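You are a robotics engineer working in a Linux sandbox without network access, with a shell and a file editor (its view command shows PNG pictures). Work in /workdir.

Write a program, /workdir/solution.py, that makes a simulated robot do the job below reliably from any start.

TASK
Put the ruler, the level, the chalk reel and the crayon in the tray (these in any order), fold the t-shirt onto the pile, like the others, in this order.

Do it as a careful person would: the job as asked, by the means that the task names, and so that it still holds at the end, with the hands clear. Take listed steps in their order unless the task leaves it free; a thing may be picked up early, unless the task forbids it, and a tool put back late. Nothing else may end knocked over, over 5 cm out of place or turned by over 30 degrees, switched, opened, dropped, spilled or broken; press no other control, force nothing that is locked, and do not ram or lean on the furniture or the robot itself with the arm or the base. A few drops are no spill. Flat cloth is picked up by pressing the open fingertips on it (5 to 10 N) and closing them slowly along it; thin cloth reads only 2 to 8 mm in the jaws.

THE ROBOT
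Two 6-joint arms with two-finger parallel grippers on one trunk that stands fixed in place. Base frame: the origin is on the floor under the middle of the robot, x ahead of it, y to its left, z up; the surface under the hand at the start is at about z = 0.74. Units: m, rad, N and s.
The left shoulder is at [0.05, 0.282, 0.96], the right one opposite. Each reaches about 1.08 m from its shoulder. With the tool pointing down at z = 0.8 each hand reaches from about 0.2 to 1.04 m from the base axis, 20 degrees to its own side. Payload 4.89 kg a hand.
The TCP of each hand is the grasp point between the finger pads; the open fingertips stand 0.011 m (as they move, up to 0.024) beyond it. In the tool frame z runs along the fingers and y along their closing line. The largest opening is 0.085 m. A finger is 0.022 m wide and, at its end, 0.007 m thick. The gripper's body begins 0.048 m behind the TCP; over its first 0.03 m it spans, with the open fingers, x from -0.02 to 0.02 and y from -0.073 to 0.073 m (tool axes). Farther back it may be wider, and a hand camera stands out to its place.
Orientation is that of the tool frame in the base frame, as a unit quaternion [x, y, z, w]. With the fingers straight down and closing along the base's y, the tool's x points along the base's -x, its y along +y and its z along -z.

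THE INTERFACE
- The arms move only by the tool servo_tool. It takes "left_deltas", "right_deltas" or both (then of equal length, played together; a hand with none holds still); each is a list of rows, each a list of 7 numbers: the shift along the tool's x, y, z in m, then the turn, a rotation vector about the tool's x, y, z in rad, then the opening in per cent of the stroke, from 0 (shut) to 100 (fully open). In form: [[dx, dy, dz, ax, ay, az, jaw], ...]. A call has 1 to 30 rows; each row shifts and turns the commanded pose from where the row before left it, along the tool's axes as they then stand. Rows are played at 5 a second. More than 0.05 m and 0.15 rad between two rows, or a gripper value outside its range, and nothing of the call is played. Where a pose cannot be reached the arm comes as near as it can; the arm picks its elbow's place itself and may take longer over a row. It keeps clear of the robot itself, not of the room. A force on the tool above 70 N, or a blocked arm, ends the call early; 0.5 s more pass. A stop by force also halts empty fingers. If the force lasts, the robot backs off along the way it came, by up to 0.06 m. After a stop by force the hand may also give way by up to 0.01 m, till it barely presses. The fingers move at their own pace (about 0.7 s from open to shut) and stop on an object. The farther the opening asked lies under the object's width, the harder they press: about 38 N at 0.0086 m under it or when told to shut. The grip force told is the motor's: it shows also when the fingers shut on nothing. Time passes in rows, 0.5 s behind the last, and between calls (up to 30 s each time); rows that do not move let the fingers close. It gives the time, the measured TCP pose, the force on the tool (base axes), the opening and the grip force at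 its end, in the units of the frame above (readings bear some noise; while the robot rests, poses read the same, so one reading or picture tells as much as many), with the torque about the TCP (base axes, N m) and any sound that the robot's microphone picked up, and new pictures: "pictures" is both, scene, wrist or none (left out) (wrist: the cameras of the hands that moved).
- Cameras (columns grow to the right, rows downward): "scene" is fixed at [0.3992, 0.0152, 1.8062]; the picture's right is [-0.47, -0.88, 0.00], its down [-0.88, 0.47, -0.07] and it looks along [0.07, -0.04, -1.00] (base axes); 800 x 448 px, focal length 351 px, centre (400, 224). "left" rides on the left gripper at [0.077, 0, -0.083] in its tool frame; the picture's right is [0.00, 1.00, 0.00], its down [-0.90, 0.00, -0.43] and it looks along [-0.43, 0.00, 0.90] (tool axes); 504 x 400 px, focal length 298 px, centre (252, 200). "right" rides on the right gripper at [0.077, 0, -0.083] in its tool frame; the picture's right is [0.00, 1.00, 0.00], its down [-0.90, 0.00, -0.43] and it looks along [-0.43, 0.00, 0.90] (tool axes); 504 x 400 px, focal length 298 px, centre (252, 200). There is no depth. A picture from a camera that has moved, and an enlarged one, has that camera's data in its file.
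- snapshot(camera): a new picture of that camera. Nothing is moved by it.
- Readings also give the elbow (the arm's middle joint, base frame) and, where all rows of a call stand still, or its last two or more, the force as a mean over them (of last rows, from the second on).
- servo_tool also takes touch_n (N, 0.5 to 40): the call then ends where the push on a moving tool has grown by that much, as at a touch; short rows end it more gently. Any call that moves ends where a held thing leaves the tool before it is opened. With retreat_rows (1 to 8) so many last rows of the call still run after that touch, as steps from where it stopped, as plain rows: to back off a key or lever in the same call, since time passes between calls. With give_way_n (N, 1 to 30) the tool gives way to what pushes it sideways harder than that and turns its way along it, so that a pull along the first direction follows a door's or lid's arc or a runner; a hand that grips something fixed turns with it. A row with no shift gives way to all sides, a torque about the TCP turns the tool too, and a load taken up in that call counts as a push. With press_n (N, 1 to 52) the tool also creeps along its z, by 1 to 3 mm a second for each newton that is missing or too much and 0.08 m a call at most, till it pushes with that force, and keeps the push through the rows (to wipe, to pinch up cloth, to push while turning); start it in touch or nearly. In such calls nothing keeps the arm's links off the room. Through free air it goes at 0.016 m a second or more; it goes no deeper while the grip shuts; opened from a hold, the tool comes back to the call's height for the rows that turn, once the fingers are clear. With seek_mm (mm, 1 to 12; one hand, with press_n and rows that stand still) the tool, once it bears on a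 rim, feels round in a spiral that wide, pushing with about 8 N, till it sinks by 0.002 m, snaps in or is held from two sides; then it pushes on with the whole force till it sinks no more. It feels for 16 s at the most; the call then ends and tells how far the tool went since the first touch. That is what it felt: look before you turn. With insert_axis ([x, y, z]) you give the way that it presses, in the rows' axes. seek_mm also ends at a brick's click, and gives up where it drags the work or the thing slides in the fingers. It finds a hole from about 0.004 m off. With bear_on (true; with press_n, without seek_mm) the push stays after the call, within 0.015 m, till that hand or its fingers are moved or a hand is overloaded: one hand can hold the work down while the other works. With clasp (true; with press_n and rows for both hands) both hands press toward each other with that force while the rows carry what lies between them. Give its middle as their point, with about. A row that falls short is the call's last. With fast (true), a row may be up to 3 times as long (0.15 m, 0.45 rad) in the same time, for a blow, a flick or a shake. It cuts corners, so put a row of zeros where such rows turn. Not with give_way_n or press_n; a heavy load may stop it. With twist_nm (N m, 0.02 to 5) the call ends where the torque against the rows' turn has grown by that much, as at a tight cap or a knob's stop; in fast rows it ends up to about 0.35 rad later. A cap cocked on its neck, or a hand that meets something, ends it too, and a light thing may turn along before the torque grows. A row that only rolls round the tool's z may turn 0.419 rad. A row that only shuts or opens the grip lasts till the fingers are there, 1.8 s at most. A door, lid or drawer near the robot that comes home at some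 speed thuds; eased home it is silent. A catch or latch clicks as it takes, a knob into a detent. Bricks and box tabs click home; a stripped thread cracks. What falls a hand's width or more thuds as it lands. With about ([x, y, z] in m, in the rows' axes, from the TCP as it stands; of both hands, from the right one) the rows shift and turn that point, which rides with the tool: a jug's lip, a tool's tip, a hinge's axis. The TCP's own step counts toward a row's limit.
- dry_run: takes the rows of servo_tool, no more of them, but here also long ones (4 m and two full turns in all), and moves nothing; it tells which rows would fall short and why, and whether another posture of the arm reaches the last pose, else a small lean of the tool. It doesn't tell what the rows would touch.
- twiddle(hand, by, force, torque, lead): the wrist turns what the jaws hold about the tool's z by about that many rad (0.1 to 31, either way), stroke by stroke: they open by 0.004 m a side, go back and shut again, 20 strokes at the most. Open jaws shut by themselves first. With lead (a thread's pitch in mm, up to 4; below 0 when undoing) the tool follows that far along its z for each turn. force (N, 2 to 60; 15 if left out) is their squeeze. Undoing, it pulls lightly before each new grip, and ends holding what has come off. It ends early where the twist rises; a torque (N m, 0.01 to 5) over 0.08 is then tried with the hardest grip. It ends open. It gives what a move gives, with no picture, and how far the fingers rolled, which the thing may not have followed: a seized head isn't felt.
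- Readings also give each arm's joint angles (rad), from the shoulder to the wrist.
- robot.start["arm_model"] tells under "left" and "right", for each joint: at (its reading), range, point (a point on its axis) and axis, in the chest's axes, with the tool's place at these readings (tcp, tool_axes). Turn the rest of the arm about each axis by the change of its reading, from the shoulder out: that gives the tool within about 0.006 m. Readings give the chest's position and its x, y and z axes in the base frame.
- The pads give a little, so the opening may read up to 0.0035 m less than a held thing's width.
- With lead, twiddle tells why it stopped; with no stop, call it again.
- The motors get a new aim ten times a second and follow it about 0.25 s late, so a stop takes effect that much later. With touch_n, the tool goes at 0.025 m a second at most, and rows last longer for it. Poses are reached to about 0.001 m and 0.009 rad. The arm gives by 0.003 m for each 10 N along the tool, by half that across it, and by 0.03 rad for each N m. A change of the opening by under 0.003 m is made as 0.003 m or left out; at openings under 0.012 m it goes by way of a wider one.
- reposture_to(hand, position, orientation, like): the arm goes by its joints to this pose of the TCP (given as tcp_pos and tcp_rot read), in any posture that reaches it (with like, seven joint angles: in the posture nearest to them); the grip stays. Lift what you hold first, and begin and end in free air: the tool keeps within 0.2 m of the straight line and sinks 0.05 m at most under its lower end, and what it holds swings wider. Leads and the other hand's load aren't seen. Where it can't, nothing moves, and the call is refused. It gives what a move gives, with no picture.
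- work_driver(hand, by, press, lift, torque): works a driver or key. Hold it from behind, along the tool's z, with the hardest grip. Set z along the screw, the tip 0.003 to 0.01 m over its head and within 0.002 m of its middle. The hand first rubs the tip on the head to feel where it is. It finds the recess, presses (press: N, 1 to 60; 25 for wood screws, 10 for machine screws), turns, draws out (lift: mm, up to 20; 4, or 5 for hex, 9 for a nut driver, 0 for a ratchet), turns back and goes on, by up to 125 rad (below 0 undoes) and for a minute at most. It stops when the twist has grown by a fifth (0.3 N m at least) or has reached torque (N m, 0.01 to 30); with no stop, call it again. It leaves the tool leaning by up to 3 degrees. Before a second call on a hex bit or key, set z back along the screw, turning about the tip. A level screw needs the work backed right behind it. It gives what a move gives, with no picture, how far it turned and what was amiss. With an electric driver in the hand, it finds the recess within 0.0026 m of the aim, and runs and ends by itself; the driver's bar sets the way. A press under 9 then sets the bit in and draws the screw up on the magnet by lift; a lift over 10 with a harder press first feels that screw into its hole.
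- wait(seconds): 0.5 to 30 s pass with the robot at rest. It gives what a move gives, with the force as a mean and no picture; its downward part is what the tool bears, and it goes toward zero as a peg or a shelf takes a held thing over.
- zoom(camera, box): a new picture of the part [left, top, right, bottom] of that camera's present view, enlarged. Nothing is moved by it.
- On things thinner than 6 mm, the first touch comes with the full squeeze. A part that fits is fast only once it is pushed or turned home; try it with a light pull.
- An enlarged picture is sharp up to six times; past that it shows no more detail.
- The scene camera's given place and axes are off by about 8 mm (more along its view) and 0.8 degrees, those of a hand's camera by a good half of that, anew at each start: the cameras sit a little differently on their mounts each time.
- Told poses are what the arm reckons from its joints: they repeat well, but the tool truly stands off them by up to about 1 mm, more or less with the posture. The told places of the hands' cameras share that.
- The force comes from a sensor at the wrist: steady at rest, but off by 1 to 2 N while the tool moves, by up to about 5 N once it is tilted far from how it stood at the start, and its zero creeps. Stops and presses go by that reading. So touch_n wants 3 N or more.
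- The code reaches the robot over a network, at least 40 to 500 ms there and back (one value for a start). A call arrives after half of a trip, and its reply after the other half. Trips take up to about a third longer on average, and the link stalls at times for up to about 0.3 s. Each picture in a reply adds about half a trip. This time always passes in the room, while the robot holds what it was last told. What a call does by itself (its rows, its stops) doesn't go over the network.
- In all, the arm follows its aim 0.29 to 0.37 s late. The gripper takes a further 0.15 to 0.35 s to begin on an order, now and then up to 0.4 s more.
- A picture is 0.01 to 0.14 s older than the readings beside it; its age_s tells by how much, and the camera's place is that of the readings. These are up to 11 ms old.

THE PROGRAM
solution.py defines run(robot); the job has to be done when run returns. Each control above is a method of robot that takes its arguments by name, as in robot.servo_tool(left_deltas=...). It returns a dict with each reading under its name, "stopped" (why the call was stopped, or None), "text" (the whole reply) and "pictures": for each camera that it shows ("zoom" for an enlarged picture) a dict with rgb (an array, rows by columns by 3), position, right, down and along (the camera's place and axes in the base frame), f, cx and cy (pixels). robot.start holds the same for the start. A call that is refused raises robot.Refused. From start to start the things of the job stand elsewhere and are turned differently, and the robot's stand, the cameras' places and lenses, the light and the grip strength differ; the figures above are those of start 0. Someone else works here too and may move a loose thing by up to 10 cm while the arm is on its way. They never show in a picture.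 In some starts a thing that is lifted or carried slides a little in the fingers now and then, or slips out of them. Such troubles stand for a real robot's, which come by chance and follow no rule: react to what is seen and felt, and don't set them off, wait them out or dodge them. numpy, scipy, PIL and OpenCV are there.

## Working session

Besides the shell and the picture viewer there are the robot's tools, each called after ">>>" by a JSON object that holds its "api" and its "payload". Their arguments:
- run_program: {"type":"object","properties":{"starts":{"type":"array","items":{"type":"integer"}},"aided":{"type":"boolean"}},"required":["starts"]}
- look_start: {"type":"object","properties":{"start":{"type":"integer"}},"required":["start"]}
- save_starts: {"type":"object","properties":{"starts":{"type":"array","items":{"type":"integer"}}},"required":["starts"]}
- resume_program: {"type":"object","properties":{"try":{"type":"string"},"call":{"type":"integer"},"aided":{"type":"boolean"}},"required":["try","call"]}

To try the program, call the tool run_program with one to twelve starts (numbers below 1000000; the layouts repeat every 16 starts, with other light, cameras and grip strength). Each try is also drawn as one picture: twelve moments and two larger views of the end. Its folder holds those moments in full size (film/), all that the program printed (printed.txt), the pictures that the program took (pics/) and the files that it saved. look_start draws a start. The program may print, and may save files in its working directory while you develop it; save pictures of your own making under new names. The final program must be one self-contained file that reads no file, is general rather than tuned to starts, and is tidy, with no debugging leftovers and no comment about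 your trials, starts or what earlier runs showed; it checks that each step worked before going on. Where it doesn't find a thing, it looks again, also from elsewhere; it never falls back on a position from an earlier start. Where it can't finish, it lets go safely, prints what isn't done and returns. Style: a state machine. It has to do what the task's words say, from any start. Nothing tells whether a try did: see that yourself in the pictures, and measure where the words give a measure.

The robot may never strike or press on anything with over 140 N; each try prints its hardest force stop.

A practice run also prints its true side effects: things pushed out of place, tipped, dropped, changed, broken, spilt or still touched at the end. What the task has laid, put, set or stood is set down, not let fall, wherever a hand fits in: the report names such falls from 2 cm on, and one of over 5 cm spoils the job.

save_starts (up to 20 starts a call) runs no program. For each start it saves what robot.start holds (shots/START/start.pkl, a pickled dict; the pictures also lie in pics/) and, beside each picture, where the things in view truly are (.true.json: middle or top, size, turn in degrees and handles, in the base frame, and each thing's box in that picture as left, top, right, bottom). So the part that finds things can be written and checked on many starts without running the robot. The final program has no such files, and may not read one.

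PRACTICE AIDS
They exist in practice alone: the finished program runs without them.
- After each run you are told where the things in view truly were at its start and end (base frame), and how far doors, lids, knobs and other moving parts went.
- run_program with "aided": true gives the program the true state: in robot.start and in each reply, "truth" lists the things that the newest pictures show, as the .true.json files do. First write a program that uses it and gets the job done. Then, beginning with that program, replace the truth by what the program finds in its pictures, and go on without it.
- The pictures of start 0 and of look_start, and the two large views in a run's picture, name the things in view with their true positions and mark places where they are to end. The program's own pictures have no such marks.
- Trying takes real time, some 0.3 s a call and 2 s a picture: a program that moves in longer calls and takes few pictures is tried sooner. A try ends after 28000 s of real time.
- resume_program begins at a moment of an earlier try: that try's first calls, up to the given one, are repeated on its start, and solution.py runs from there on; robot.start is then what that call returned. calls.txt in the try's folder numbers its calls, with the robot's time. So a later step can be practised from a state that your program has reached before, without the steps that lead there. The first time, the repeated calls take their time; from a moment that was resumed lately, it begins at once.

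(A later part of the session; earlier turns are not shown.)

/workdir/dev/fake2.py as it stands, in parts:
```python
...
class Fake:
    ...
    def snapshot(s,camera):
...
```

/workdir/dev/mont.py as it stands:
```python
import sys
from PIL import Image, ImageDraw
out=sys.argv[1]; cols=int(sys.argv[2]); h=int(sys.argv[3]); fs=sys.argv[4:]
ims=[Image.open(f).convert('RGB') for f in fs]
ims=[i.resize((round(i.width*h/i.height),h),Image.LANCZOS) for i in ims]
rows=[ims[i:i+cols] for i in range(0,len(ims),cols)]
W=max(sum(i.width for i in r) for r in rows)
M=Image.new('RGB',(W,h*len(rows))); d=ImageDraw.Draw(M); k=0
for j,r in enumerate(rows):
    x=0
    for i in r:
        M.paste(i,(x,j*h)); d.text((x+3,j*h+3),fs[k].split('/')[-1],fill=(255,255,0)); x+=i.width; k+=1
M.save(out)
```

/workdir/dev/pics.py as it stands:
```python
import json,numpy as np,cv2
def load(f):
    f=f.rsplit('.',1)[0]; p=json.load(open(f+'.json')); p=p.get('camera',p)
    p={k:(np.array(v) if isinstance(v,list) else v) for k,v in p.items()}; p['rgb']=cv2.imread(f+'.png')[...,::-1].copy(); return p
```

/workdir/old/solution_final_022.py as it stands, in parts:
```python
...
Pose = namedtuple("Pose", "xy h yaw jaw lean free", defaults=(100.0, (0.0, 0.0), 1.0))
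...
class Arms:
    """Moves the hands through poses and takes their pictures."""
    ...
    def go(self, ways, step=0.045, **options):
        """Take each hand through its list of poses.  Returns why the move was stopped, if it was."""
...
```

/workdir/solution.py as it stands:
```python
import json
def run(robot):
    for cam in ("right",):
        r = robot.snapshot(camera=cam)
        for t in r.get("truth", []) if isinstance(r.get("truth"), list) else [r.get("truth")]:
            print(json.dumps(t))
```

```bash
cd /workdir && cp old/solution_final_022.py solution.py && grep -rh "top_z" runs/*/printed.txt runs/*/log.txt 2>/dev/null | cut -c1-420 | tail -20; echo; grep -rh -o '{"name": "[^"]*shirt[^}]*}' shots/*/pics/*.true.json | grep -v '"blue t-shirt"' | head -8; ls dev; ls runs | tr '\n' ' '
```

```text
   T half {'centre': [0.494, -0.23, 0.747], 'corners': [[0.327, 0.009, 0.751], [0.345, -0.478, 0.742], [0.593, -0.517, 0.753], [0.635, 0.011, 0.746]], 'top_z': 0.765, 'own_corners': [[0.624, 0.008, 0.742], [0.62, -0.475, 0.742], [0.571, -0.465, 0.741], [0.523, 0.011, 0.741]], 'lies_open': 0.5, 'neck': [0.666, -0.218, 0.745]}
   T sides {'centre': [0.494, -0.204, 0.75], 'corners': [[0.329, -0.078, 0.76], [0.342, -0.345, 0.768], [0.663, -0.34, 0.747], [0.659, -0.045, 0.749]], 'top_z': 0.785, 'own_corners': [[0.665, -0.118, 0.748], [0.644, -0.23, 0.741], [0.537, -0.154, 0.741], [0.542, -0.251, 0.749]], 'lies_open': 0.29, 'neck': [0.667, -0.184, 0.745]}
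   T beside {'centre': [0.459, -0.382, 0.751], 'corners': [[0.3, -0.252, 0.76], [0.314, -0.521, 0.769], [0.623, -0.512, 0.754], [0.626, -0.23, 0.751]], 'top_z': 0.789, 'own_corners': [[0.629, -0.303, 0.747], [0.606, -0.414, 0.741], [0.503, -0.334, 0.741], [0.505, -0.43, 0.749]], 'lies_open': 0.27, 'neck': [0.63, -0.37, 0.745]}
   T corner {'centre': [0.424, -0.456, 0.759], 'corners': [[0.231, -0.407, 0.743], [0.322, -0.6, 0.789], [0.616, -0.519, 0.758], [0.528, -0.261, 0.753]], 'top_z': 0.825, 'own_corners': [[0.557, -0.326, 0.748], [0.568, -0.422, 0.742], [0.449, -0.402, 0.741], [0.485, -0.479, 0.766]], 'lies_open': 0.25, 'neck': [0.583, -0.387, 0.746]}
   T corner {'centre': [0.489, -0.529, 0.765], 'corners': [[0.342, -0.613, 0.786], [0.646, -0.653, 0.802], [0.663, -0.411, 0.742], [0.328, -0.41, 0.751]], 'top_z': 0.828, 'own_corners': [[0.655, -0.475, 0.746], [0.615, -0.583, 0.749], [0.532, -0.484, 0.741], [0.539, -0.572, 0.772]], 'lies_open': 0.23, 'neck': [0.646, -0.553, 0.745]}
   T end {'centre': [0.477, -0.679, 0.776], 'corners': [[0.332, -0.531, 0.76], [0.332, -0.8, 0.797], [0.635, -0.789, 0.803], [0.65, -0.544, 0.751]], 'top_z': 0.837, 'own_corners': [[0.647, -0.605, 0.742], [0.597, -0.714, 0.762], [0.51, -0.631, 0.762], [0.513, -0.711, 0.766]], 'lies_open': 0.24, 'neck': [0.639, -0.701, 0.77]}
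   T  {'centre': [0.685, -0.219, 0.742], 'corners': [[0.305, 0.01, 0.742], [0.331, -0.487, 0.742], [0.877, -0.582, 0.742], [0.838, 0.161, 0.742]], 'top_z': 0.747, 'own_corners': [[0.305, 0.01, 0.742], [0.331, -0.487, 0.742], [0.886, -0.571, 0.741], [0.848, 0.152, 0.742]], 'lies_open': 1.0, 'neck': [0.998, -0.203, 0.742]}
   T half {'centre': [0.491, -0.225, 0.747], 'corners': [[0.334, 0.009, 0.757], [0.347, -0.475, 0.741], [0.592, -0.513, 0.754], [0.642, 0.025, 0.742]], 'top_z': 0.766, 'own_corners': [[0.642, 0.025, 0.742], [0.632, -0.467, 0.743], [0.576, -0.464, 0.741], [0.528, 0.032, 0.741]], 'lies_open': 0.5, 'neck': [0.665, -0.209, 0.745]}
   T sides {'centre': [0.487, -0.204, 0.752], 'corners': [[0.326, -0.08, 0.769], [0.351, -0.34, 0.775], [0.659, -0.34, 0.749], [0.651, -0.061, 0.744]], 'top_z': 0.79, 'own_corners': [[0.65, -0.154, 0.742], [0.631, -0.222, 0.742], [0.541, -0.151, 0.741], [0.525, -0.249, 0.759]], 'lies_open': 0.28, 'neck': [0.662, -0.18, 0.743]}
   T end {'centre': [0.431, -0.649, 0.79], 'corners': [[0.262, -0.55, 0.775], [0.326, -0.808, 0.796], [0.597, -0.678, 0.79], [0.566, -0.497, 0.764]], 'top_z': 0.83, 'own_corners': [[0.562, -0.527, 0.767], [0.561, -0.65, 0.79], [0.47, -0.582, 0.781], [0.469, -0.692, 0.796]], 'lies_open': 0.24, 'neck': [0.592, -0.618, 0.787]}
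   T  {'centre': [0.585, -0.369, 0.742], 'corners': [[0.205, -0.14, 0.742], [0.232, -0.637, 0.742], [0.778, -0.731, 0.742], [0.738, 0.011, 0.742]], 'top_z': 0.747, 'own_corners': [[0.205, -0.14, 0.742], [0.232, -0.637, 0.742], [0.786, -0.721, 0.741], [0.748, 0.002, 0.742]], 'lies_open': 1.0, 'neck': [0.898, -0.352, 0.742]}
   T  {'centre': [0.585, -0.319, 0.742], 'corners': [[0.205, -0.09, 0.742], [0.231, -0.587, 0.742], [0.777, -0.682, 0.742], [0.738, 0.061, 0.742]], 'top_z': 0.747, 'own_corners': [[0.205, -0.09, 0.742], [0.231, -0.587, 0.742], [0.786, -0.671, 0.741], [0.748, 0.052, 0.742]], 'lies_open': 1.0, 'neck': [0.898, -0.303, 0.742]}
   T  {'centre': [0.685, -0.219, 0.742], 'corners': [[0.305, 0.01, 0.742], [0.331, -0.487, 0.742], [0.877, -0.582, 0.742], [0.838, 0.161, 0.742]], 'top_z': 0.747, 'own_corners': [[0.305, 0.01, 0.742], [0.331, -0.487, 0.742], [0.886, -0.571, 0.741], [0.848, 0.152, 0.742]], 'lies_open': 1.0, 'neck': [0.998, -0.203, 0.742]}
   T  {'centre': [0.585, -0.319, 0.742], 'corners': [[0.205, -0.09, 0.742], [0.232, -0.587, 0.742], [0.778, -0.681, 0.742], [0.738, 0.061, 0.742]], 'top_z': 0.747, 'own_corners': [[0.205, -0.09, 0.742], [0.232, -0.587, 0.742], [0.786, -0.671, 0.741], [0.748, 0.052, 0.742]], 'lies_open': 1.0, 'neck': [0.898, -0.302, 0.742]}
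   T  {'centre': [0.735, -0.319, 0.742], 'corners': [[0.355, -0.09, 0.742], [0.381, -0.587, 0.742], [0.927, -0.682, 0.742], [0.888, 0.061, 0.742]], 'top_z': 0.747, 'own_corners': [[0.355, -0.09, 0.742], [0.381, -0.587, 0.742], [0.936, -0.671, 0.741], [0.898, 0.052, 0.742]], 'lies_open': 1.0, 'neck': [1.048, -0.303, 0.742]}
   T  {'centre': [0.635, -0.219, 0.742], 'corners': [[0.255, 0.01, 0.742], [0.281, -0.487, 0.742], [0.827, -0.582, 0.742], [0.788, 0.161, 0.742]], 'top_z': 0.747, 'own_corners': [[0.255, 0.01, 0.742], [0.281, -0.487, 0.742], [0.836, -0.571, 0.741], [0.798, 0.152, 0.742]], 'lies_open': 1.0, 'neck': [0.948, -0.203, 0.742]}
   T  {'centre': [0.585, -0.369, 0.742], 'corners': [[0.205, -0.14, 0.742], [0.232, -0.637, 0.742], [0.778, -0.731, 0.742], [0.738, 0.011, 0.742]], 'top_z': 0.747, 'own_corners': [[0.205, -0.14, 0.742], [0.232, -0.637, 0.742], [0.786, -0.721, 0.741], [0.748, 0.002, 0.742]], 'lies_open': 1.0, 'neck': [0.898, -0.352, 0.742]}
   T  {'centre': [0.585, -0.219, 0.742], 'corners': [[0.205, 0.01, 0.742], [0.231, -0.487, 0.742], [0.777, -0.582, 0.742], [0.738, 0.161, 0.742]], 'top_z': 0.747, 'own_corners': [[0.205, 0.01, 0.742], [0.231, -0.487, 0.742], [0.786, -0.571, 0.741], [0.748, 0.152, 0.742]], 'lies_open': 1.0, 'neck': [0.898, -0.203, 0.742]}
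   T  {'centre': [0.585, -0.219, 0.742], 'corners': [[0.205, 0.01, 0.742], [0.231, -0.487, 0.742], [0.777, -0.582, 0.742], [0.738, 0.161, 0.742]], 'top_z': 0.747, 'own_corners': [[0.205, 0.01, 0.742], [0.231, -0.487, 0.742], [0.786, -0.571, 0.741], [0.748, 0.152, 0.742]], 'lies_open': 1.0, 'neck': [0.898, -0.203, 0.742]}
   T  {'centre': [0.635, -0.169, 0.742], 'corners': [[0.255, 0.06, 0.742], [0.281, -0.437, 0.742], [0.827, -0.532, 0.742], [0.788, 0.211, 0.742]], 'top_z': 0.747, 'own_corners': [[0.255, 0.06, 0.742], [0.281, -0.437, 0.742], [0.836, -0.521, 0.741], [0.798, 0.202, 0.742]], 'lies_open': 1.0, 'neck': [0.948, -0.153, 0.742]}

build.py
col.py
col2.py
devhead.py
e1.py
e2.py
e3.py
e4.py
e5.py
e6.py
fake.py
fake2.py
ff.sh
k5.py
kin.py
last.py
lib0.py
lib1.py
mkdry.py
mont.py
moved.py
packet.py
pics.py
rect.py
t_cloth.py
t_cray.py
t_find.py
t_gain.py
t_see.py
v1.py
v2.py
v_dry.py
v_left.py
v_tools.py
verdict.py
002_start1 003_start1 004_start0 004_start1 004_start12 004_start15 005_start0 005_start11 005_start12 005_start15 005_start4 005_start8 006_start0 006_start11 006_start12 006_start15 006_start4 006_start8 007_start11 007_start2 007_start4 007_start9 008_start0 008_start1 008_start11 008_start12 008_start6 008_start7 009_start0 009_start11 009_start13 009_start14 009_start2 009_start7 010_start12 011_start0 011_start1 011_start11 011_start12 011_start13 011_start4 012_start0 012_start1 012_start11 012_start12 012_start13 012_start14 012_start15 012_start2 012_start4 012_start7 012_start8 012_start9 013_start16 013_start18 013_start19 013_start21 013_start22 013_start23 013_start24 013_start26 013_start27 013_start29 013_start30 013_start31 017_start107 017_start111 017_start114 017_start116 017_start119 017_start120 017_start124 017_start133 017_start134 017_start141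 017_start145 017_start153 018_start19 018_start21 018_start22 018_start26 019_start18 019_start22 019_start26 019_start30 020_start18 020_start19 020_start24 020_start26 020_start27 020_start29 021_start18 021_start26 021_start29 022_start2000 022_start2001 022_start2002 022_start2003 022_start2004 022_start2005 022_start2006 022_start2007 022_start2008 022_start2009 022_start2010 022_start2011 023_start2000 
```

```bash
cd /workdir && grep -rhi "pile\|folded" shots/*/pics/*.true.json | grep -o '{"name": "[^"]*\(pile\|fold\)[^}]*}' | head -8; echo ---; grep -rhl "0.372" runs/*/printed.txt runs/*/log.txt runs/*/pics/*.json start0 2>/dev/null | head -5; echo ---; grep -rh -o '"name": "[^"]*"' shots/*/pics/*.true.json | sort | uniq -c; grep -rh "0\.372" runs/*/printed.txt runs/*/log.txt 2>/dev/null | cut -c1-300 | head -8
```

```text
---
runs/003_start1/printed.txt
runs/004_start0/printed.txt
runs/004_start1/printed.txt
runs/004_start12/printed.txt
runs/004_start15/printed.txt
---
    228 "name": "blue t-shirt"
    228 "name": "chalk reel"
    228 "name": "crayon"
    228 "name": "level"
    228 "name": "ruler"
    453 "name": "tray"
   truth {'name': 'folded blue t-shirt', 'centre': [0.444, -0.664, 0.769], 'size': [0.286, 0.372, 0.02], 'yaw': -89.0, 'tilt': 0, 'foot_top_z': [0.76, 0.779]}
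   truth {'name': 'folded blue t-shirt', 'centre': [0.461, -0.659, 0.749], 'size': [0.286, 0.372, 0.02], 'yaw': -91.0, 'tilt': 0, 'foot_top_z': [0.736, 0.762]}
   truth {'name': 'folded blue t-shirt', 'centre': [0.444, -0.664, 0.769], 'size': [0.286, 0.372, 0.02], 'yaw': -89.0, 'tilt': 0, 'foot_top_z': [0.76, 0.779]}
   truth {'name': 'folded blue t-shirt', 'centre': [0.461, -0.659, 0.749], 'size': [0.286, 0.372, 0.02], 'yaw': -91.0, 'tilt': 0, 'foot_top_z': [0.736, 0.762]}
   truth {'name': 'folded blue t-shirt', 'centre': [0.444, -0.664, 0.769], 'size': [0.286, 0.372, 0.02], 'yaw': -89.0, 'tilt': 0, 'foot_top_z': [0.76, 0.779]}
   truth {'name': 'folded blue t-shirt', 'centre': [0.461, -0.659, 0.749], 'size': [0.286, 0.372, 0.02], 'yaw': -91.0, 'tilt': 0, 'foot_top_z': [0.736, 0.762]}
   truth {'name': 'folded blue t-shirt', 'centre': [0.444, -0.664, 0.769], 'size': [0.286, 0.372, 0.02], 'yaw': -89.0, 'tilt': 0, 'foot_top_z': [0.76, 0.779]}
   truth {'name': 'folded blue t-shirt', 'centre': [0.461, -0.659, 0.749], 'size': [0.286, 0.372, 0.02], 'yaw': -91.0, 'tilt': 0, 'foot_top_z': [0.736, 0.762]}
```

```bash
cd /workdir && cat > dev/endlook.py <<'E'

def run(robot):
    import json
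    arms = Arms(robot)
    arms.aim[RIGHT] = Pose((0, 0), 0, -90)
    arms.aim[LEFT] = Pose((0, 0), 0, -90)
    r = robot.snapshot(camera="right")
    for t in r["truth"]:
        if "shirt" in t["name"]:
            print(json.dumps(t))
            if t["name"] == "blue t-shirt":
                c = np.array(t["centre"][:2])
    # low views from the left side of the pile
    for xy, h, yaw, lean in [(c + (0.0, 0.36), 0.09, -90, (0, -45)), (c + (-0.12, 0.30), 0.09, -70, (15, -45))]:
        arms.go({RIGHT: [Pose(xy, 0.3, yaw, 100, lean), Pose(xy, h, yaw, 100, lean)]})
        r = robot.snapshot(camera="right")
        for t in r["truth"]:
            if "folded" in t["name"]:
                print(json.dumps(t))
E
cat old/solution_final_022.py dev/endlook.py > solution.py
```

```text
(no output)
```

>>> {"api": "resume_program", "payload": {"try": "022_start2000", "call": 141, "aided": true}}

```text
start 2000: the program ran to its end; ended at 344 s after 5 calls; force stops 0; side effects: none; picture: runs/024_start2000/film.png
truly, at the start (base frame, m): ruler middle [0.542, 0.306, 0.748], turned -35.0 degrees; tray top [0.662, 0.126, 0.744], turned 89.0 degrees; level middle [0.49, 0.175, 0.749], turned 1.0 degrees; chalk reel middle [0.414, 0.048, 0.755], turned -6.0 degrees; crayon middle [0.479, -0.02, 0.748], turned 0.0 degrees; blue t-shirt middle [0.735, -0.319, 0.742], its own corners (two of the hem, then the upper outer ends) [[0.355, -0.09, 0.742], [0.381, -0.587, 0.742], [0.936, -0.671, 0.741], [0.898, 0.052, 0.742]], the middle of its top edge [1.048, -0.303, 0.742], 100% lying open; tray middle [0.662, 0.126, 0.76], turned -91.0 degrees
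truly, at the end (base frame, m): ruler middle [0.699, 0.13, 0.752], turned -93.0 degrees; tray top [0.666, 0.127, 0.744], turned 89.0 degrees; level middle [0.66, 0.111, 0.753], turned -89.0 degrees; chalk reel middle [0.616, 0.158, 0.759], turned -90.0 degrees; crayon middle [0.74, 0.129, 0.752], turned -91.0 degrees; blue t-shirt middle [0.516, -0.761, 0.793], its own corners (two of the hem, then the upper outer ends) [[0.63, -0.741, 0.781], [0.653, -0.796, 0.781], [0.587, -0.715, 0.795], [0.553, -0.808, 0.782]], the middle of its top edge [0.709, -0.767, 0.781], 29% lying open; folded blue t-shirt middle [0.541, -0.769, 0.769], turned -89.0 degrees; folded blue t-shirt middle [0.555, -0.768, 0.749], turned -90.0 degrees
{"name": "blue t-shirt", "centre": [0.516, -0.761, 0.793], "corners": [[0.36, -0.647, 0.811], [0.373, -0.903, 0.801], [0.697, -0.913, 0.793], [0.684, -0.621, 0.79]], "top_z": 0.833, "own_corners": [[0.63, -0.741, 0.781], [0.653, -0.796, 0.781], [0.587, -0.715, 0.795], [0.553, -0.808, 0.782]], "lies_open": 0.29, "neck": [0.709, -0.767, 0.781]}
{"name": "folded blue t-shirt", "centre": [0.541, -0.769, 0.769], "size": [0.286, 0.372, 0.02], "yaw": -89.0, "tilt": 0, "foot_top_z": [0.76, 0.779]}
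{"name": "folded blue t-shirt", "centre": [0.555, -0.768, 0.749], "size": [0.286, 0.372, 0.02], "yaw": -90.0, "tilt": 0, "foot_top_z": [0.736, 0.762]}
{"name": "folded blue t-shirt", "centre": [0.541, -0.769, 0.769], "size": [0.286, 0.372, 0.02], "yaw": -89.0, "tilt": 0, "foot_top_z": [0.76, 0.779]}
{"name": "folded blue t-shirt", "centre": [0.555, -0.768, 0.749], "size": [0.286, 0.372, 0.02], "yaw": -90.0, "tilt": 0, "foot_top_z": [0.736, 0.762]}
```

```bash
cd /workdir && ls runs/024_start2000/pics | grep png; python3 dev/mont.py v/b.png 2 600 $(ls runs/024_start2000/pics/*_right.png | tail -2)
```

```text
179_right.png
180_right.png
182_right.png
184_right.png
```

View /workdir/v/b.png

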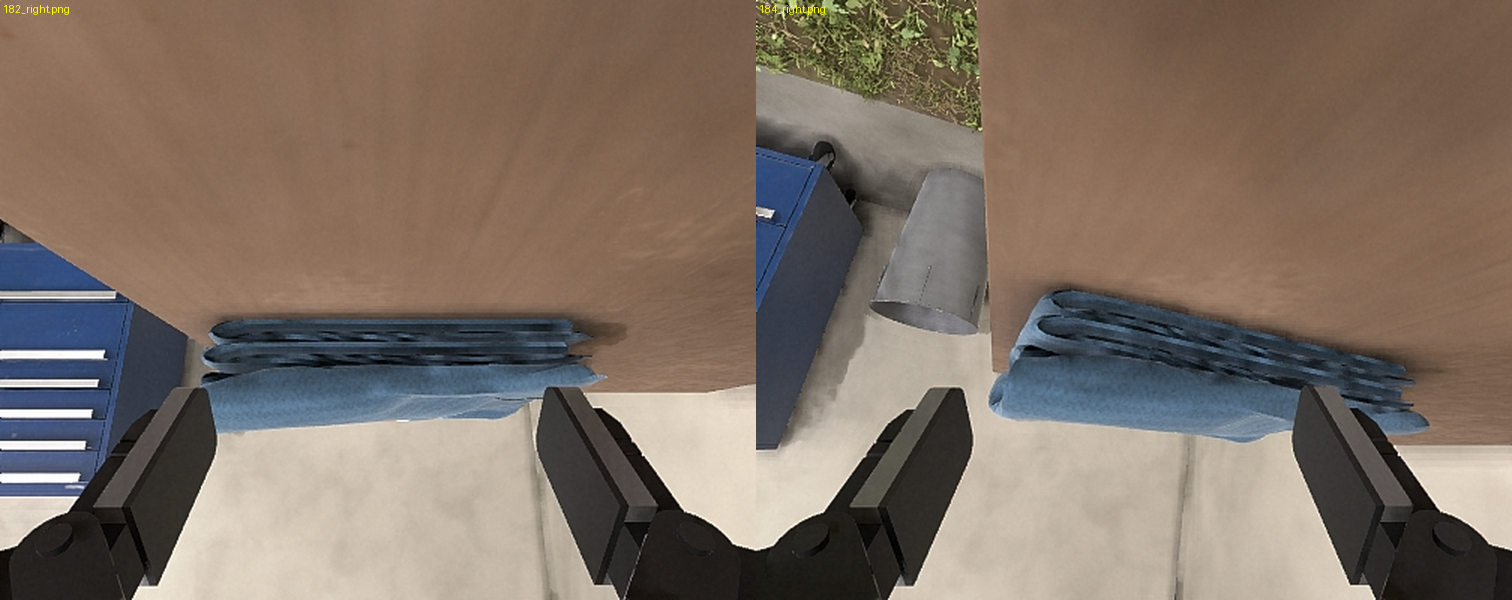

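>>> {"api": "resume_program", "payload": {"try": "022_start2003", "call": 141, "aided": true}}

```text
start 2003: the program ran to its end; ended at 333 s after 5 calls; force stops 0; side effects: none; picture: runs/025_start2003/film.png
truly, at the start (base frame, m): ruler middle [0.328, 0.239, 0.752], turned -9.0 degrees; tray top [0.545, 0.158, 0.744], turned 78.0 degrees; level middle [0.357, 0.342, 0.749], turned -110.0 degrees; chalk reel middle [0.338, 0.157, 0.755], turned -15.0 degrees; crayon middle [0.32, 0.093, 0.748], turned -6.0 degrees; blue t-shirt middle [0.635, -0.269, 0.742], its own corners (two of the hem, then the upper outer ends) [[0.255, -0.04, 0.742], [0.281, -0.537, 0.742], [0.836, -0.621, 0.741], [0.798, 0.102, 0.742]], the middle of its top edge [0.948, -0.253, 0.742], 100% lying open; tray middle [0.545, 0.158, 0.76], turned -102.0 degrees
truly, at the end (base frame, m): ruler middle [0.584, 0.155, 0.756], turned -102.0 degrees; tray top [0.548, 0.159, 0.744], turned 78.0 degrees; level middle [0.54, 0.142, 0.753], turned -101.0 degrees; chalk reel middle [0.503, 0.197, 0.759], turned -101.0 degrees; crayon middle [0.619, 0.145, 0.752], turned -102.0 degrees; blue t-shirt middle [0.428, -0.723, 0.792], its own corners (two of the hem, then the upper outer ends) [[0.553, -0.734, 0.781], [0.593, -0.789, 0.781], [0.47, -0.673, 0.795], [0.479, -0.764, 0.784]], the middle of its top edge [0.61, -0.728, 0.781], 28% lying open; folded blue t-shirt middle [0.442, -0.723, 0.769], turned -89.0 degrees; folded blue t-shirt middle [0.458, -0.722, 0.749], turned -90.0 degrees; tray middle [0.548, 0.159, 0.76], turned -102.0 degrees
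{"name": "blue t-shirt", "centre": [0.428, -0.723, 0.792], "corners": [[0.269, -0.599, 0.804], [0.275, -0.854, 0.797], [0.588, -0.867, 0.79], [0.606, -0.605, 0.8]], "top_z": 0.827, "own_corners": [[0.553, -0.734, 0.781], [0.593, -0.789, 0.781], [0.47, -0.673, 0.795], [0.479, -0.764, 0.784]], "lies_open": 0.28, "neck": [0.61, -0.728, 0.781]}
{"name": "folded blue t-shirt", "centre": [0.442, -0.723, 0.769], "size": [0.286, 0.372, 0.02], "yaw": -89.0, "tilt": 0, "foot_top_z": [0.76, 0.779]}
{"name": "folded blue t-shirt", "centre": [0.458, -0.722, 0.749], "size": [0.286, 0.372, 0.02], "yaw": -90.0, "tilt": 0, "foot_top_z": [0.736, 0.762]}
{"name": "folded blue t-shirt", "centre": [0.442, -0.723, 0.769], "size": [0.286, 0.372, 0.02], "yaw": -89.0, "tilt": 0, "foot_top_z": [0.76, 0.779]}
{"name": "folded blue t-shirt", "centre": [0.458, -0.722, 0.749], "size": [0.286, 0.372, 0.02], "yaw": -90.0, "tilt": 0, "foot_top_z": [0.736, 0.762]}
```

>>> {"api": "resume_program", "payload": {"try": "022_start2009", "call": 140, "aided": true}}

```text
start 2009: the program ran to its end; ended at 314 s after 5 calls; force stops 0; side effects: none; picture: runs/026_start2009/film.png
truly, at the start (base frame, m): ruler middle [0.307, 0.183, 0.752], turned -16.0 degrees; tray top [0.517, 0.151, 0.744], turned 116.0 degrees; level middle [0.339, 0.333, 0.749], turned -94.0 degrees; chalk reel middle [0.32, 0.093, 0.755], turned -161.0 degrees; crayon middle [0.272, -0.033, 0.748], turned 38.0 degrees; blue t-shirt middle [0.585, -0.319, 0.742], its own corners (two of the hem, then the upper outer ends) [[0.205, -0.09, 0.742], [0.231, -0.587, 0.742], [0.786, -0.671, 0.741], [0.748, 0.052, 0.742]], the middle of its top edge [0.898, -0.303, 0.742], 100% lying open; tray middle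 [0.517, 0.151, 0.76], turned -64.0 degrees
truly, at the end (base frame, m): ruler middle [0.553, 0.171, 0.756], turned -65.0 degrees; tray top [0.521, 0.152, 0.744], turned 115.0 degrees; level middle [0.527, 0.131, 0.753], turned -63.0 degrees; chalk reel middle [0.467, 0.147, 0.759], turned 114.0 degrees; crayon middle [0.587, 0.185, 0.752], turned -65.0 degrees; blue t-shirt middle [0.365, -0.764, 0.79], its own corners (two of the hem, then the upper outer ends) [[0.495, -0.723, 0.781], [0.518, -0.805, 0.781], [0.419, -0.746, 0.8], [0.408, -0.808, 0.78]], the middle of its top edge [0.55, -0.773, 0.781], 29% lying open; folded blue t-shirt middle [0.389, -0.77, 0.769], turned -91.0 degrees; folded blue t-shirt middle [0.407, -0.77, 0.749], turned -92.0 degrees; tray middle [0.521, 0.152, 0.76], turned -65.0 degrees
{"name": "blue t-shirt", "centre": [0.365, -0.764, 0.79], "corners": [[0.196, -0.639, 0.802], [0.214, -0.9, 0.808], [0.541, -0.904, 0.804], [0.535, -0.625, 0.793]], "top_z": 0.819, "own_corners": [[0.495, -0.723, 0.781], [0.518, -0.805, 0.781], [0.419, -0.746, 0.8], [0.408, -0.808, 0.78]], "lies_open": 0.29, "neck": [0.55, -0.773, 0.781]}
{"name": "folded blue t-shirt", "centre": [0.389, -0.77, 0.769], "size": [0.286, 0.372, 0.02], "yaw": -91.0, "tilt": 0, "foot_top_z": [0.76, 0.779]}
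{"name": "folded blue t-shirt", "centre": [0.407, -0.77, 0.749], "size": [0.286, 0.372, 0.02], "yaw": -92.0, "tilt": 0, "foot_top_z": [0.736, 0.762]}
{"name": "folded blue t-shirt", "centre": [0.389, -0.77, 0.769], "size": [0.286, 0.372, 0.02], "yaw": -91.0, "tilt": 0, "foot_top_z": [0.76, 0.779]}
{"name": "folded blue t-shirt", "centre": [0.407, -0.77, 0.749], "size": [0.286, 0.372, 0.02], "yaw": -92.0, "tilt": 0, "foot_top_z": [0.736, 0.762]}
```

```bash
cd /workdir && cp old/solution_final_022.py solution.py && md5sum solution.py runs/022_start2000/solution.py
```

```text
a07ee063a838c5317a1db0f9793609a4  solution.py
a07ee063a838c5317a1db0f9793609a4  runs/022_start2000/solution.py
```

>>> {"api": "run_program", "payload": {"starts": [3004,3005,3006,3007,4515,7772,9101,12350,20015,31417,50003,77770]}}

```text
start 3004: the program ran to its end; ended at 342 s after 149 calls; force stops 0; side effects: none; picture: runs/027_start3004/film.png
truly, at the start (base frame, m): ruler middle [0.265, 0.253, 0.748], turned 83.0 degrees; tray top [0.535, 0.246, 0.744], turned 76.0 degrees; level middle [0.36, 0.356, 0.749], turned 93.0 degrees; chalk reel middle [0.346, 0.25, 0.755], turned -171.0 degrees; crayon middle [0.306, 0.151, 0.748], turned -13.0 degrees; blue t-shirt middle [0.585, -0.219, 0.742], its own corners (two of the hem, then the upper outer ends) [[0.205, 0.01, 0.742], [0.231, -0.487, 0.742], [0.786, -0.571, 0.741], [0.748, 0.152, 0.742]], the middle of its top edge [0.898, -0.203, 0.742], 100% lying open; tray middle [0.535, 0.246, 0.76], turned -104.0 degrees
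truly, at the end (base frame, m): ruler middle [0.578, 0.24, 0.752], turned 77.0 degrees; tray top [0.539, 0.248, 0.744], turned 77.0 degrees; level middle [0.53, 0.23, 0.753], turned 79.0 degrees; chalk reel middle [0.495, 0.28, 0.759], turned 77.0 degrees; crayon middle [0.611, 0.234, 0.752], turned -102.0 degrees; blue t-shirt middle [0.372, -0.667, 0.79], its own corners (two of the hem, then the upper outer ends) [[0.513, -0.633, 0.785], [0.506, -0.709, 0.781], [0.436, -0.629, 0.792], [0.414, -0.712, 0.78]], the middle of its top edge [0.556, -0.678, 0.781], 29% lying open; tray middle [0.539, 0.248, 0.76], turned -103.0 degrees
Done.

start 3005: the program ran to its end; ended at 358 s after 145 calls; force stops 0; side effects: none; picture: runs/027_start3005/film.png
truly, at the start (base frame, m): ruler middle [0.415, 0.229, 0.748], turned 136.0 degrees; tray top [0.605, 0.157, 0.744], turned 110.0 degrees; level middle [0.368, 0.121, 0.749], turned -175.0 degrees; chalk reel middle [0.41, 0.05, 0.755], turned -10.0 degrees; crayon middle [0.371, -0.03, 0.748], turned -13.0 degrees; blue t-shirt middle [0.685, -0.319, 0.742], its own corners (two of the hem, then the upper outer ends) [[0.305, -0.09, 0.742], [0.331, -0.587, 0.742], [0.886, -0.671, 0.741], [0.848, 0.052, 0.742]], the middle of its top edge [0.998, -0.303, 0.742], 100% lying open; tray middle [0.605, 0.157, 0.76], turned -70.0 degrees
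truly, at the end (base frame, m): ruler middle [0.639, 0.167, 0.752], turned 109.0 degrees; tray top [0.61, 0.157, 0.744], turned 110.0 degrees; level middle [0.608, 0.136, 0.753], turned 110.0 degrees; chalk reel middle [0.552, 0.166, 0.759], turned -69.0 degrees; crayon middle [0.677, 0.184, 0.752], turned -69.0 degrees; blue t-shirt middle [0.476, -0.767, 0.79], its own corners (two of the hem, then the upper outer ends) [[0.612, -0.732, 0.785], [0.621, -0.807, 0.781], [0.533, -0.72, 0.79], [0.525, -0.819, 0.78]], the middle of its top edge [0.659, -0.774, 0.781], 29% lying open
Done.

start 3006: the program ran to its end; ended at 313 s after 144 calls; force stops 0; side effects: none; picture: runs/027_start3006/film.png
truly, at the start (base frame, m): ruler middle [0.41, 0.235, 0.748], turned 153.0 degrees; tray top [0.515, 0.053, 0.744], turned 95.0 degrees; level middle [0.318, 0.119, 0.749], turned -8.0 degrees; chalk reel middle [0.324, 0.011, 0.755], turned 3.0 degrees; crayon middle [0.305, -0.103, 0.748], turned 10.0 degrees; blue t-shirt middle [0.635, -0.369, 0.742], its own corners (two of the hem, then the upper outer ends) [[0.255, -0.14, 0.742], [0.281, -0.637, 0.742], [0.836, -0.721, 0.741], [0.798, 0.002, 0.742]], the middle of its top edge [0.948, -0.353, 0.742], 100% lying open; tray middle [0.515, 0.053, 0.76], turned -85.0 degrees
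truly, at the end (base frame, m): ruler middle [0.551, 0.058, 0.752], turned 93.0 degrees; tray top [0.518, 0.054, 0.744], turned 95.0 degrees; level middle [0.512, 0.033, 0.753], turned -85.0 degrees; chalk reel middle [0.465, 0.077, 0.759], turned -85.0 degrees; crayon middle [0.591, 0.062, 0.752], turned -85.0 degrees; blue t-shirt middle [0.425, -0.813, 0.791], its own corners (two of the hem, then the upper outer ends) [[0.565, -0.781, 0.786], [0.558, -0.859, 0.781], [0.483, -0.8, 0.801], [0.475, -0.858, 0.78]], the middle of its top edge [0.608, -0.823, 0.781], 29% lying open
Done.

start 3007: the program ran to its end; ended at 314 s after 138 calls; force stops 0; side effects: none; picture: runs/027_start3007/film.png
truly, at the start (base frame, m): ruler middle [0.273, 0.2, 0.748], turned -21.0 degrees; tray top [0.495, 0.086, 0.744], turned 86.0 degrees; level middle [0.38, 0.302, 0.749], turned 166.0 degrees; chalk reel middle [0.287, 0.063, 0.755], turned -10.0 degrees; crayon middle [0.317, -0.02, 0.748], turned -8.0 degrees; blue t-shirt middle [0.585, -0.319, 0.742], its own corners (two of the hem, then the upper outer ends) [[0.205, -0.09, 0.742], [0.231, -0.587, 0.742], [0.786, -0.671, 0.741], [0.748, 0.052, 0.742]], the middle of its top edge [0.898, -0.303, 0.742], 100% lying open; tray middle [0.495, 0.086, 0.76], turned -94.0 degrees
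truly, at the end (base frame, m): ruler middle [0.53, 0.085, 0.752], turned -96.0 degrees; tray top [0.498, 0.085, 0.744], turned 86.0 degrees; level middle [0.489, 0.066, 0.753], turned 88.0 degrees; chalk reel middle [0.448, 0.119, 0.759], turned -94.0 degrees; crayon middle [0.57, 0.08, 0.752], turned -93.0 degrees; blue t-shirt middle [0.377, -0.768, 0.791], its own corners (two of the hem, then the upper outer ends) [[0.508, -0.728, 0.781], [0.533, -0.806, 0.781], [0.436, -0.748, 0.793], [0.416, -0.808, 0.78]], the middle of its top edge [0.561, -0.774, 0.781], 29% lying open
Done.

start 4515: the program ran to its end; ended at 312 s after 141 calls; force stops 0; side effects: none; picture: runs/027_start4515/film.png
truly, at the start (base frame, m): ruler middle [0.328, 0.239, 0.752], turned -9.0 degrees; tray top [0.545, 0.158, 0.744], turned 78.0 degrees; level middle [0.357, 0.342, 0.749], turned -110.0 degrees; chalk reel middle [0.338, 0.157, 0.755], turned -15.0 degrees; crayon middle [0.32, 0.093, 0.748], turned -6.0 degrees; blue t-shirt middle [0.635, -0.269, 0.742], its own corners (two of the hem, then the upper outer ends) [[0.255, -0.04, 0.742], [0.281, -0.537, 0.742], [0.836, -0.621, 0.741], [0.798, 0.102, 0.742]], the middle of its top edge [0.948, -0.253, 0.742], 100% lying open; tray middle [0.545, 0.158, 0.76], turned -102.0 degrees
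truly, at the end (base frame, m): ruler middle [0.58, 0.151, 0.756], turned -103.0 degrees; tray top [0.545, 0.156, 0.744], turned 77.0 degrees; level middle [0.535, 0.14, 0.753], turned -102.0 degrees; chalk reel middle [0.501, 0.197, 0.759], turned -102.0 degrees; crayon middle [0.615, 0.141, 0.752], turned -104.0 degrees; blue t-shirt middle [0.431, -0.72, 0.79], its own corners (two of the hem, then the upper outer ends) [[0.574, -0.676, 0.787], [0.561, -0.758, 0.781], [0.49, -0.694, 0.794], [0.478, -0.742, 0.78]], the middle of its top edge [0.612, -0.729, 0.781], 29% lying open; tray middle [0.545, 0.156, 0.76], turned -103.0 degrees
Done.

start 7772: the program ran to its end; ended at 337 s after 149 calls; force stops 0; side effects: none; picture: runs/027_start7772/film.png
truly, at the start (base frame, m): ruler middle [0.265, 0.253, 0.748], turned 83.0 degrees; tray top [0.535, 0.246, 0.744], turned 76.0 degrees; level middle [0.36, 0.356, 0.749], turned 93.0 degrees; chalk reel middle [0.346, 0.25, 0.755], turned -171.0 degrees; crayon middle [0.306, 0.151, 0.748], turned -13.0 degrees; blue t-shirt middle [0.585, -0.219, 0.742], its own corners (two of the hem, then the upper outer ends) [[0.205, 0.01, 0.742], [0.231, -0.487, 0.742], [0.786, -0.571, 0.741], [0.748, 0.152, 0.742]], the middle of its top edge [0.898, -0.203, 0.742], 100% lying open; tray middle [0.535, 0.246, 0.76], turned -104.0 degrees
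truly, at the end (base frame, m): ruler middle [0.568, 0.239, 0.752], turned 74.0 degrees; tray top [0.538, 0.246, 0.744], turned 76.0 degrees; level middle [0.525, 0.229, 0.753], turned 78.0 degrees; chalk reel middle [0.492, 0.28, 0.759], turned 76.0 degrees; crayon middle [0.607, 0.231, 0.752], turned -104.0 degrees; blue t-shirt middle [0.371, -0.651, 0.791], its own corners (two of the hem, then the upper outer ends) [[0.518, -0.618, 0.781], [0.505, -0.692, 0.781], [0.436, -0.623, 0.8], [0.419, -0.706, 0.78]], the middle of its top edge [0.555, -0.657, 0.781], 28% lying open; tray middle [0.538, 0.246, 0.76], turned -104.0 degrees
Done.

start 9101: the program ran to its end; ended at 299 s after 141 calls; force stops 0; side effects: none; picture: runs/027_start9101/film.png
truly, at the start (base frame, m): ruler middle [0.415, 0.229, 0.748], turned 136.0 degrees; tray top [0.605, 0.157, 0.744], turned 110.0 degrees; level middle [0.368, 0.121, 0.749], turned -175.0 degrees; chalk reel middle [0.41, 0.05, 0.755], turned -10.0 degrees; crayon middle [0.371, -0.03, 0.748], turned -13.0 degrees; blue t-shirt middle [0.685, -0.319, 0.742], its own corners (two of the hem, then the upper outer ends) [[0.305, -0.09, 0.742], [0.331, -0.587, 0.742], [0.886, -0.671, 0.741], [0.848, 0.052, 0.742]], the middle of its top edge [0.998, -0.303, 0.742], 100% lying open; tray middle [0.605, 0.157, 0.76], turned -70.0 degrees
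truly, at the end (base frame, m): ruler middle [0.636, 0.172, 0.752], turned 108.0 degrees; tray top [0.606, 0.158, 0.744], turned 110.0 degrees; level middle [0.604, 0.138, 0.753], turned 111.0 degrees; chalk reel middle [0.548, 0.167, 0.759], turned -70.0 degrees; crayon middle [0.673, 0.184, 0.752], turned -70.0 degrees; blue t-shirt middle [0.479, -0.769, 0.791], its own corners (two of the hem, then the upper outer ends) [[0.618, -0.733, 0.787], [0.615, -0.813, 0.781], [0.54, -0.746, 0.794], [0.526, -0.814, 0.781]], the middle of its top edge [0.663, -0.782, 0.781], 29% lying open
Done.

start 12350: the program ran to its end; ended at 312 s after 144 calls; force stops 0; side effects: none; picture: runs/027_start12350/film.png
truly, at the start (base frame, m): ruler middle [0.41, 0.235, 0.748], turned 153.0 degrees; tray top [0.515, 0.053, 0.744], turned 95.0 degrees; level middle [0.318, 0.119, 0.749], turned -8.0 degrees; chalk reel middle [0.324, 0.011, 0.755], turned 3.0 degrees; crayon middle [0.305, -0.103, 0.748], turned 10.0 degrees; blue t-shirt middle [0.635, -0.369, 0.742], its own corners (two of the hem, then the upper outer ends) [[0.255, -0.14, 0.742], [0.281, -0.637, 0.742], [0.836, -0.721, 0.741], [0.798, 0.002, 0.742]], the middle of its top edge [0.948, -0.353, 0.742], 100% lying open; tray middle [0.515, 0.053, 0.76], turned -85.0 degrees
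truly, at the end (base frame, m): ruler middle [0.551, 0.056, 0.752], turned 93.0 degrees; tray top [0.518, 0.052, 0.744], turned 95.0 degrees; level middle [0.513, 0.03, 0.753], turned -85.0 degrees; chalk reel middle [0.466, 0.076, 0.759], turned -84.0 degrees; crayon middle [0.592, 0.058, 0.752], turned -85.0 degrees; blue t-shirt middle [0.42, -0.815, 0.79], its own corners (two of the hem, then the upper outer ends) [[0.548, -0.787, 0.781], [0.566, -0.854, 0.781], [0.476, -0.754, 0.789], [0.455, -0.866, 0.78]], the middle of its top edge [0.606, -0.824, 0.781], 28% lying open
Done.

start 20015: the program ran to its end; ended at 372 s after 146 calls; force stops 0; side effects: none; picture: runs/027_start20015/film.png
truly, at the start (base frame, m): ruler middle [0.273, 0.2, 0.748], turned -21.0 degrees; tray top [0.495, 0.086, 0.744], turned 86.0 degrees; level middle [0.38, 0.302, 0.749], turned 166.0 degrees; chalk reel middle [0.287, 0.063, 0.755], turned -10.0 degrees; crayon middle [0.317, -0.02, 0.748], turned -8.0 degrees; blue t-shirt middle [0.585, -0.319, 0.742], its own corners (two of the hem, then the upper outer ends) [[0.205, -0.09, 0.742], [0.231, -0.587, 0.742], [0.786, -0.671, 0.741], [0.748, 0.052, 0.742]], the middle of its top edge [0.898, -0.303, 0.742], 100% lying open; tray middle [0.495, 0.086, 0.76], turned -94.0 degrees
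truly, at the end (base frame, m): ruler middle [0.531, 0.083, 0.752], turned -96.0 degrees; tray top [0.498, 0.084, 0.744], turned 85.0 degrees; level middle [0.488, 0.066, 0.753], turned 85.0 degrees; chalk reel middle [0.45, 0.119, 0.759], turned -94.0 degrees; crayon middle [0.572, 0.08, 0.752], turned -95.0 degrees; blue t-shirt middle [0.369, -0.756, 0.793], its own corners (two of the hem, then the upper outer ends) [[0.476, -0.767, 0.788], [0.502, -0.793, 0.781], [0.442, -0.713, 0.787], [0.409, -0.813, 0.78]], the middle of its top edge [0.562, -0.763, 0.781], 29% lying open
Done.

start 31417: the program ran to its end; ended at 312 s after 140 calls; force stops 0; side effects: none; picture: runs/027_start31417/film.png
truly, at the start (base frame, m): ruler middle [0.307, 0.183, 0.752], turned -16.0 degrees; tray top [0.517, 0.151, 0.744], turned 116.0 degrees; level middle [0.339, 0.333, 0.749], turned -94.0 degrees; chalk reel middle [0.32, 0.093, 0.755], turned -161.0 degrees; crayon middle [0.272, -0.033, 0.748], turned 38.0 degrees; blue t-shirt middle [0.585, -0.319, 0.742], its own corners (two of the hem, then the upper outer ends) [[0.205, -0.09, 0.742], [0.231, -0.587, 0.742], [0.786, -0.671, 0.741], [0.748, 0.052, 0.742]], the middle of its top edge [0.898, -0.303, 0.742], 100% lying open; tray middle [0.517, 0.151, 0.76], turned -64.0 degrees
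truly, at the end (base frame, m): ruler middle [0.55, 0.172, 0.756], turned -65.0 degrees; tray top [0.52, 0.151, 0.744], turned 116.0 degrees; level middle [0.525, 0.131, 0.753], turned -63.0 degrees; chalk reel middle [0.466, 0.148, 0.759], turned 116.0 degrees; crayon middle [0.584, 0.186, 0.752], turned -64.0 degrees; blue t-shirt middle [0.374, -0.761, 0.79], its own corners (two of the hem, then the upper outer ends) [[0.513, -0.716, 0.781], [0.519, -0.805, 0.781], [0.435, -0.711, 0.788], [0.416, -0.8, 0.781]], the middle of its top edge [0.558, -0.773, 0.781], 29% lying open; tray middle [0.52, 0.151, 0.76], turned -64.0 degrees
Done.

start 50003: the program ran to its end; ended at 354 s after 141 calls; force stops 0; side effects: none; picture: runs/027_start50003/film.png
truly, at the start (base frame, m): ruler middle [0.328, 0.239, 0.752], turned -9.0 degrees; tray top [0.545, 0.158, 0.744], turned 78.0 degrees; level middle [0.357, 0.342, 0.749], turned -110.0 degrees; chalk reel middle [0.338, 0.157, 0.755], turned -15.0 degrees; crayon middle [0.32, 0.093, 0.748], turned -6.0 degrees; blue t-shirt middle [0.635, -0.269, 0.742], its own corners (two of the hem, then the upper outer ends) [[0.255, -0.04, 0.742], [0.281, -0.537, 0.742], [0.836, -0.621, 0.741], [0.798, 0.102, 0.742]], the middle of its top edge [0.948, -0.253, 0.742], 100% lying open; tray middle [0.545, 0.158, 0.76], turned -102.0 degrees
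truly, at the end (base frame, m): ruler middle [0.585, 0.154, 0.756], turned -104.0 degrees; tray top [0.549, 0.157, 0.744], turned 77.0 degrees; level middle [0.541, 0.14, 0.753], turned -102.0 degrees; chalk reel middle [0.507, 0.198, 0.759], turned -102.0 degrees; crayon middle [0.62, 0.144, 0.752], turned -102.0 degrees; blue t-shirt middle [0.429, -0.718, 0.79], its own corners (two of the hem, then the upper outer ends) [[0.569, -0.69, 0.781], [0.57, -0.757, 0.781], [0.478, -0.66, 0.788], [0.475, -0.773, 0.78]], the middle of its top edge [0.612, -0.73, 0.781], 29% lying open; tray middle [0.549, 0.157, 0.76], turned -103.0 degrees
Done.

start 77770: the program ran to its end; ended at 314 s after 150 calls; force stops 0; side effects: none; picture: runs/027_start77770/film.png
truly, at the start (base frame, m): ruler middle [0.29, 0.237, 0.752], turned 5.0 degrees; tray top [0.52, 0.218, 0.744], turned 96.0 degrees; level middle [0.338, 0.323, 0.749], turned 122.0 degrees; chalk reel middle [0.346, 0.163, 0.755], turned 23.0 degrees; crayon middle [0.362, 0.016, 0.748], turned 28.0 degrees; blue t-shirt middle [0.585, -0.269, 0.742], its own corners (two of the hem, then the upper outer ends) [[0.205, -0.04, 0.742], [0.232, -0.537, 0.742], [0.786, -0.621, 0.741], [0.748, 0.102, 0.742]], the middle of its top edge [0.898, -0.252, 0.742], 100% lying open; tray middle [0.52, 0.218, 0.76], turned -84.0 degrees
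truly, at the end (base frame, m): ruler middle [0.558, 0.23, 0.756], turned -84.0 degrees; tray top [0.522, 0.221, 0.744], turned 96.0 degrees; level middle [0.52, 0.202, 0.753], turned 98.0 degrees; chalk reel middle [0.469, 0.245, 0.759], turned -84.0 degrees; crayon middle [0.594, 0.23, 0.752], turned -84.0 degrees; blue t-shirt middle [0.379, -0.714, 0.791], its own corners (two of the hem, then the upper outer ends) [[0.52, -0.672, 0.786], [0.516, -0.754, 0.781], [0.44, -0.673, 0.792], [0.428, -0.742, 0.78]], the middle of its top edge [0.562, -0.724, 0.781], 28% lying open; tray middle [0.522, 0.221, 0.76], turned -84.0 degrees
Done.
```

```bash
cd /workdir && python3 dev/verdict.py 027
```

```text
start12350 18 pile 0.367x0.272 stack 0.359x0.278 beyond pile mm: fold +2 collar -2 right -2 left -28 turn -10.2 end [ 0.433 -0.809] -1.3
start20015 18 pile 0.355x0.271 stack 0.375x0.286 beyond pile mm: fold +7 collar +13 right -1 left +12 turn -1.1 end [ 0.391 -0.766] -1.1
start3004 18 pile 0.443x0.280 stack 0.367x0.292 beyond pile mm: fold +6 collar -68 right +8 left -19 turn -16.7 end [ 0.386 -0.668] -1.0
start3005 18 pile 0.355x0.273 stack 0.365x0.291 beyond pile mm: fold +5 collar +11 right +2 left +10 turn -0.3 end [ 0.489 -0.773] -0.3
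start3006 18 pile 0.367x0.278 stack 0.365x0.293 beyond pile mm: fold +6 collar +11 right +0 left +1 turn -5.8 end [ 0.437 -0.81 ] -0.5
start3007 14 pile 0.353x0.272 stack 0.367x0.290 beyond pile mm: fold +2 collar +10 right +3 left +11 turn -1.5 end [ 0.395 -0.767] -0.4
start31417 14 pile 0.429x0.284 stack 0.372x0.297 beyond pile mm: fold +7 collar -50 right +5 left -21 turn -11.5 end [ 0.387 -0.758] -0.5
start4515 18 pile 0.353x0.273 stack 0.361x0.291 beyond pile mm: fold +0 collar +12 right +4 left +10 turn -1.2 end [ 0.441 -0.712] -0.4
start50003 18 pile 0.349x0.268 stack 0.359x0.278 beyond pile mm: fold +0 collar +14 right -4 left +9 turn -0.3 end [ 0.446 -0.722] -0.6
start7772 18 pile 0.435x0.281 stack 0.369x0.285 beyond pile mm: fold +9 collar -59 right +6 left -32 turn -15.2 end [ 0.385 -0.656] -0.0
start77770 18 pile 0.355x0.274 stack 0.369x0.290 beyond pile mm: fold +2 collar +11 right +3 left +9 turn -2.1 end [ 0.393 -0.722] -0.5
start9101 18 pile 0.355x0.275 stack 0.371x0.295 beyond pile mm: fold +3 collar +15 right +10 left +11 turn -2.3 end [ 0.487 -0.773] -1.6
```

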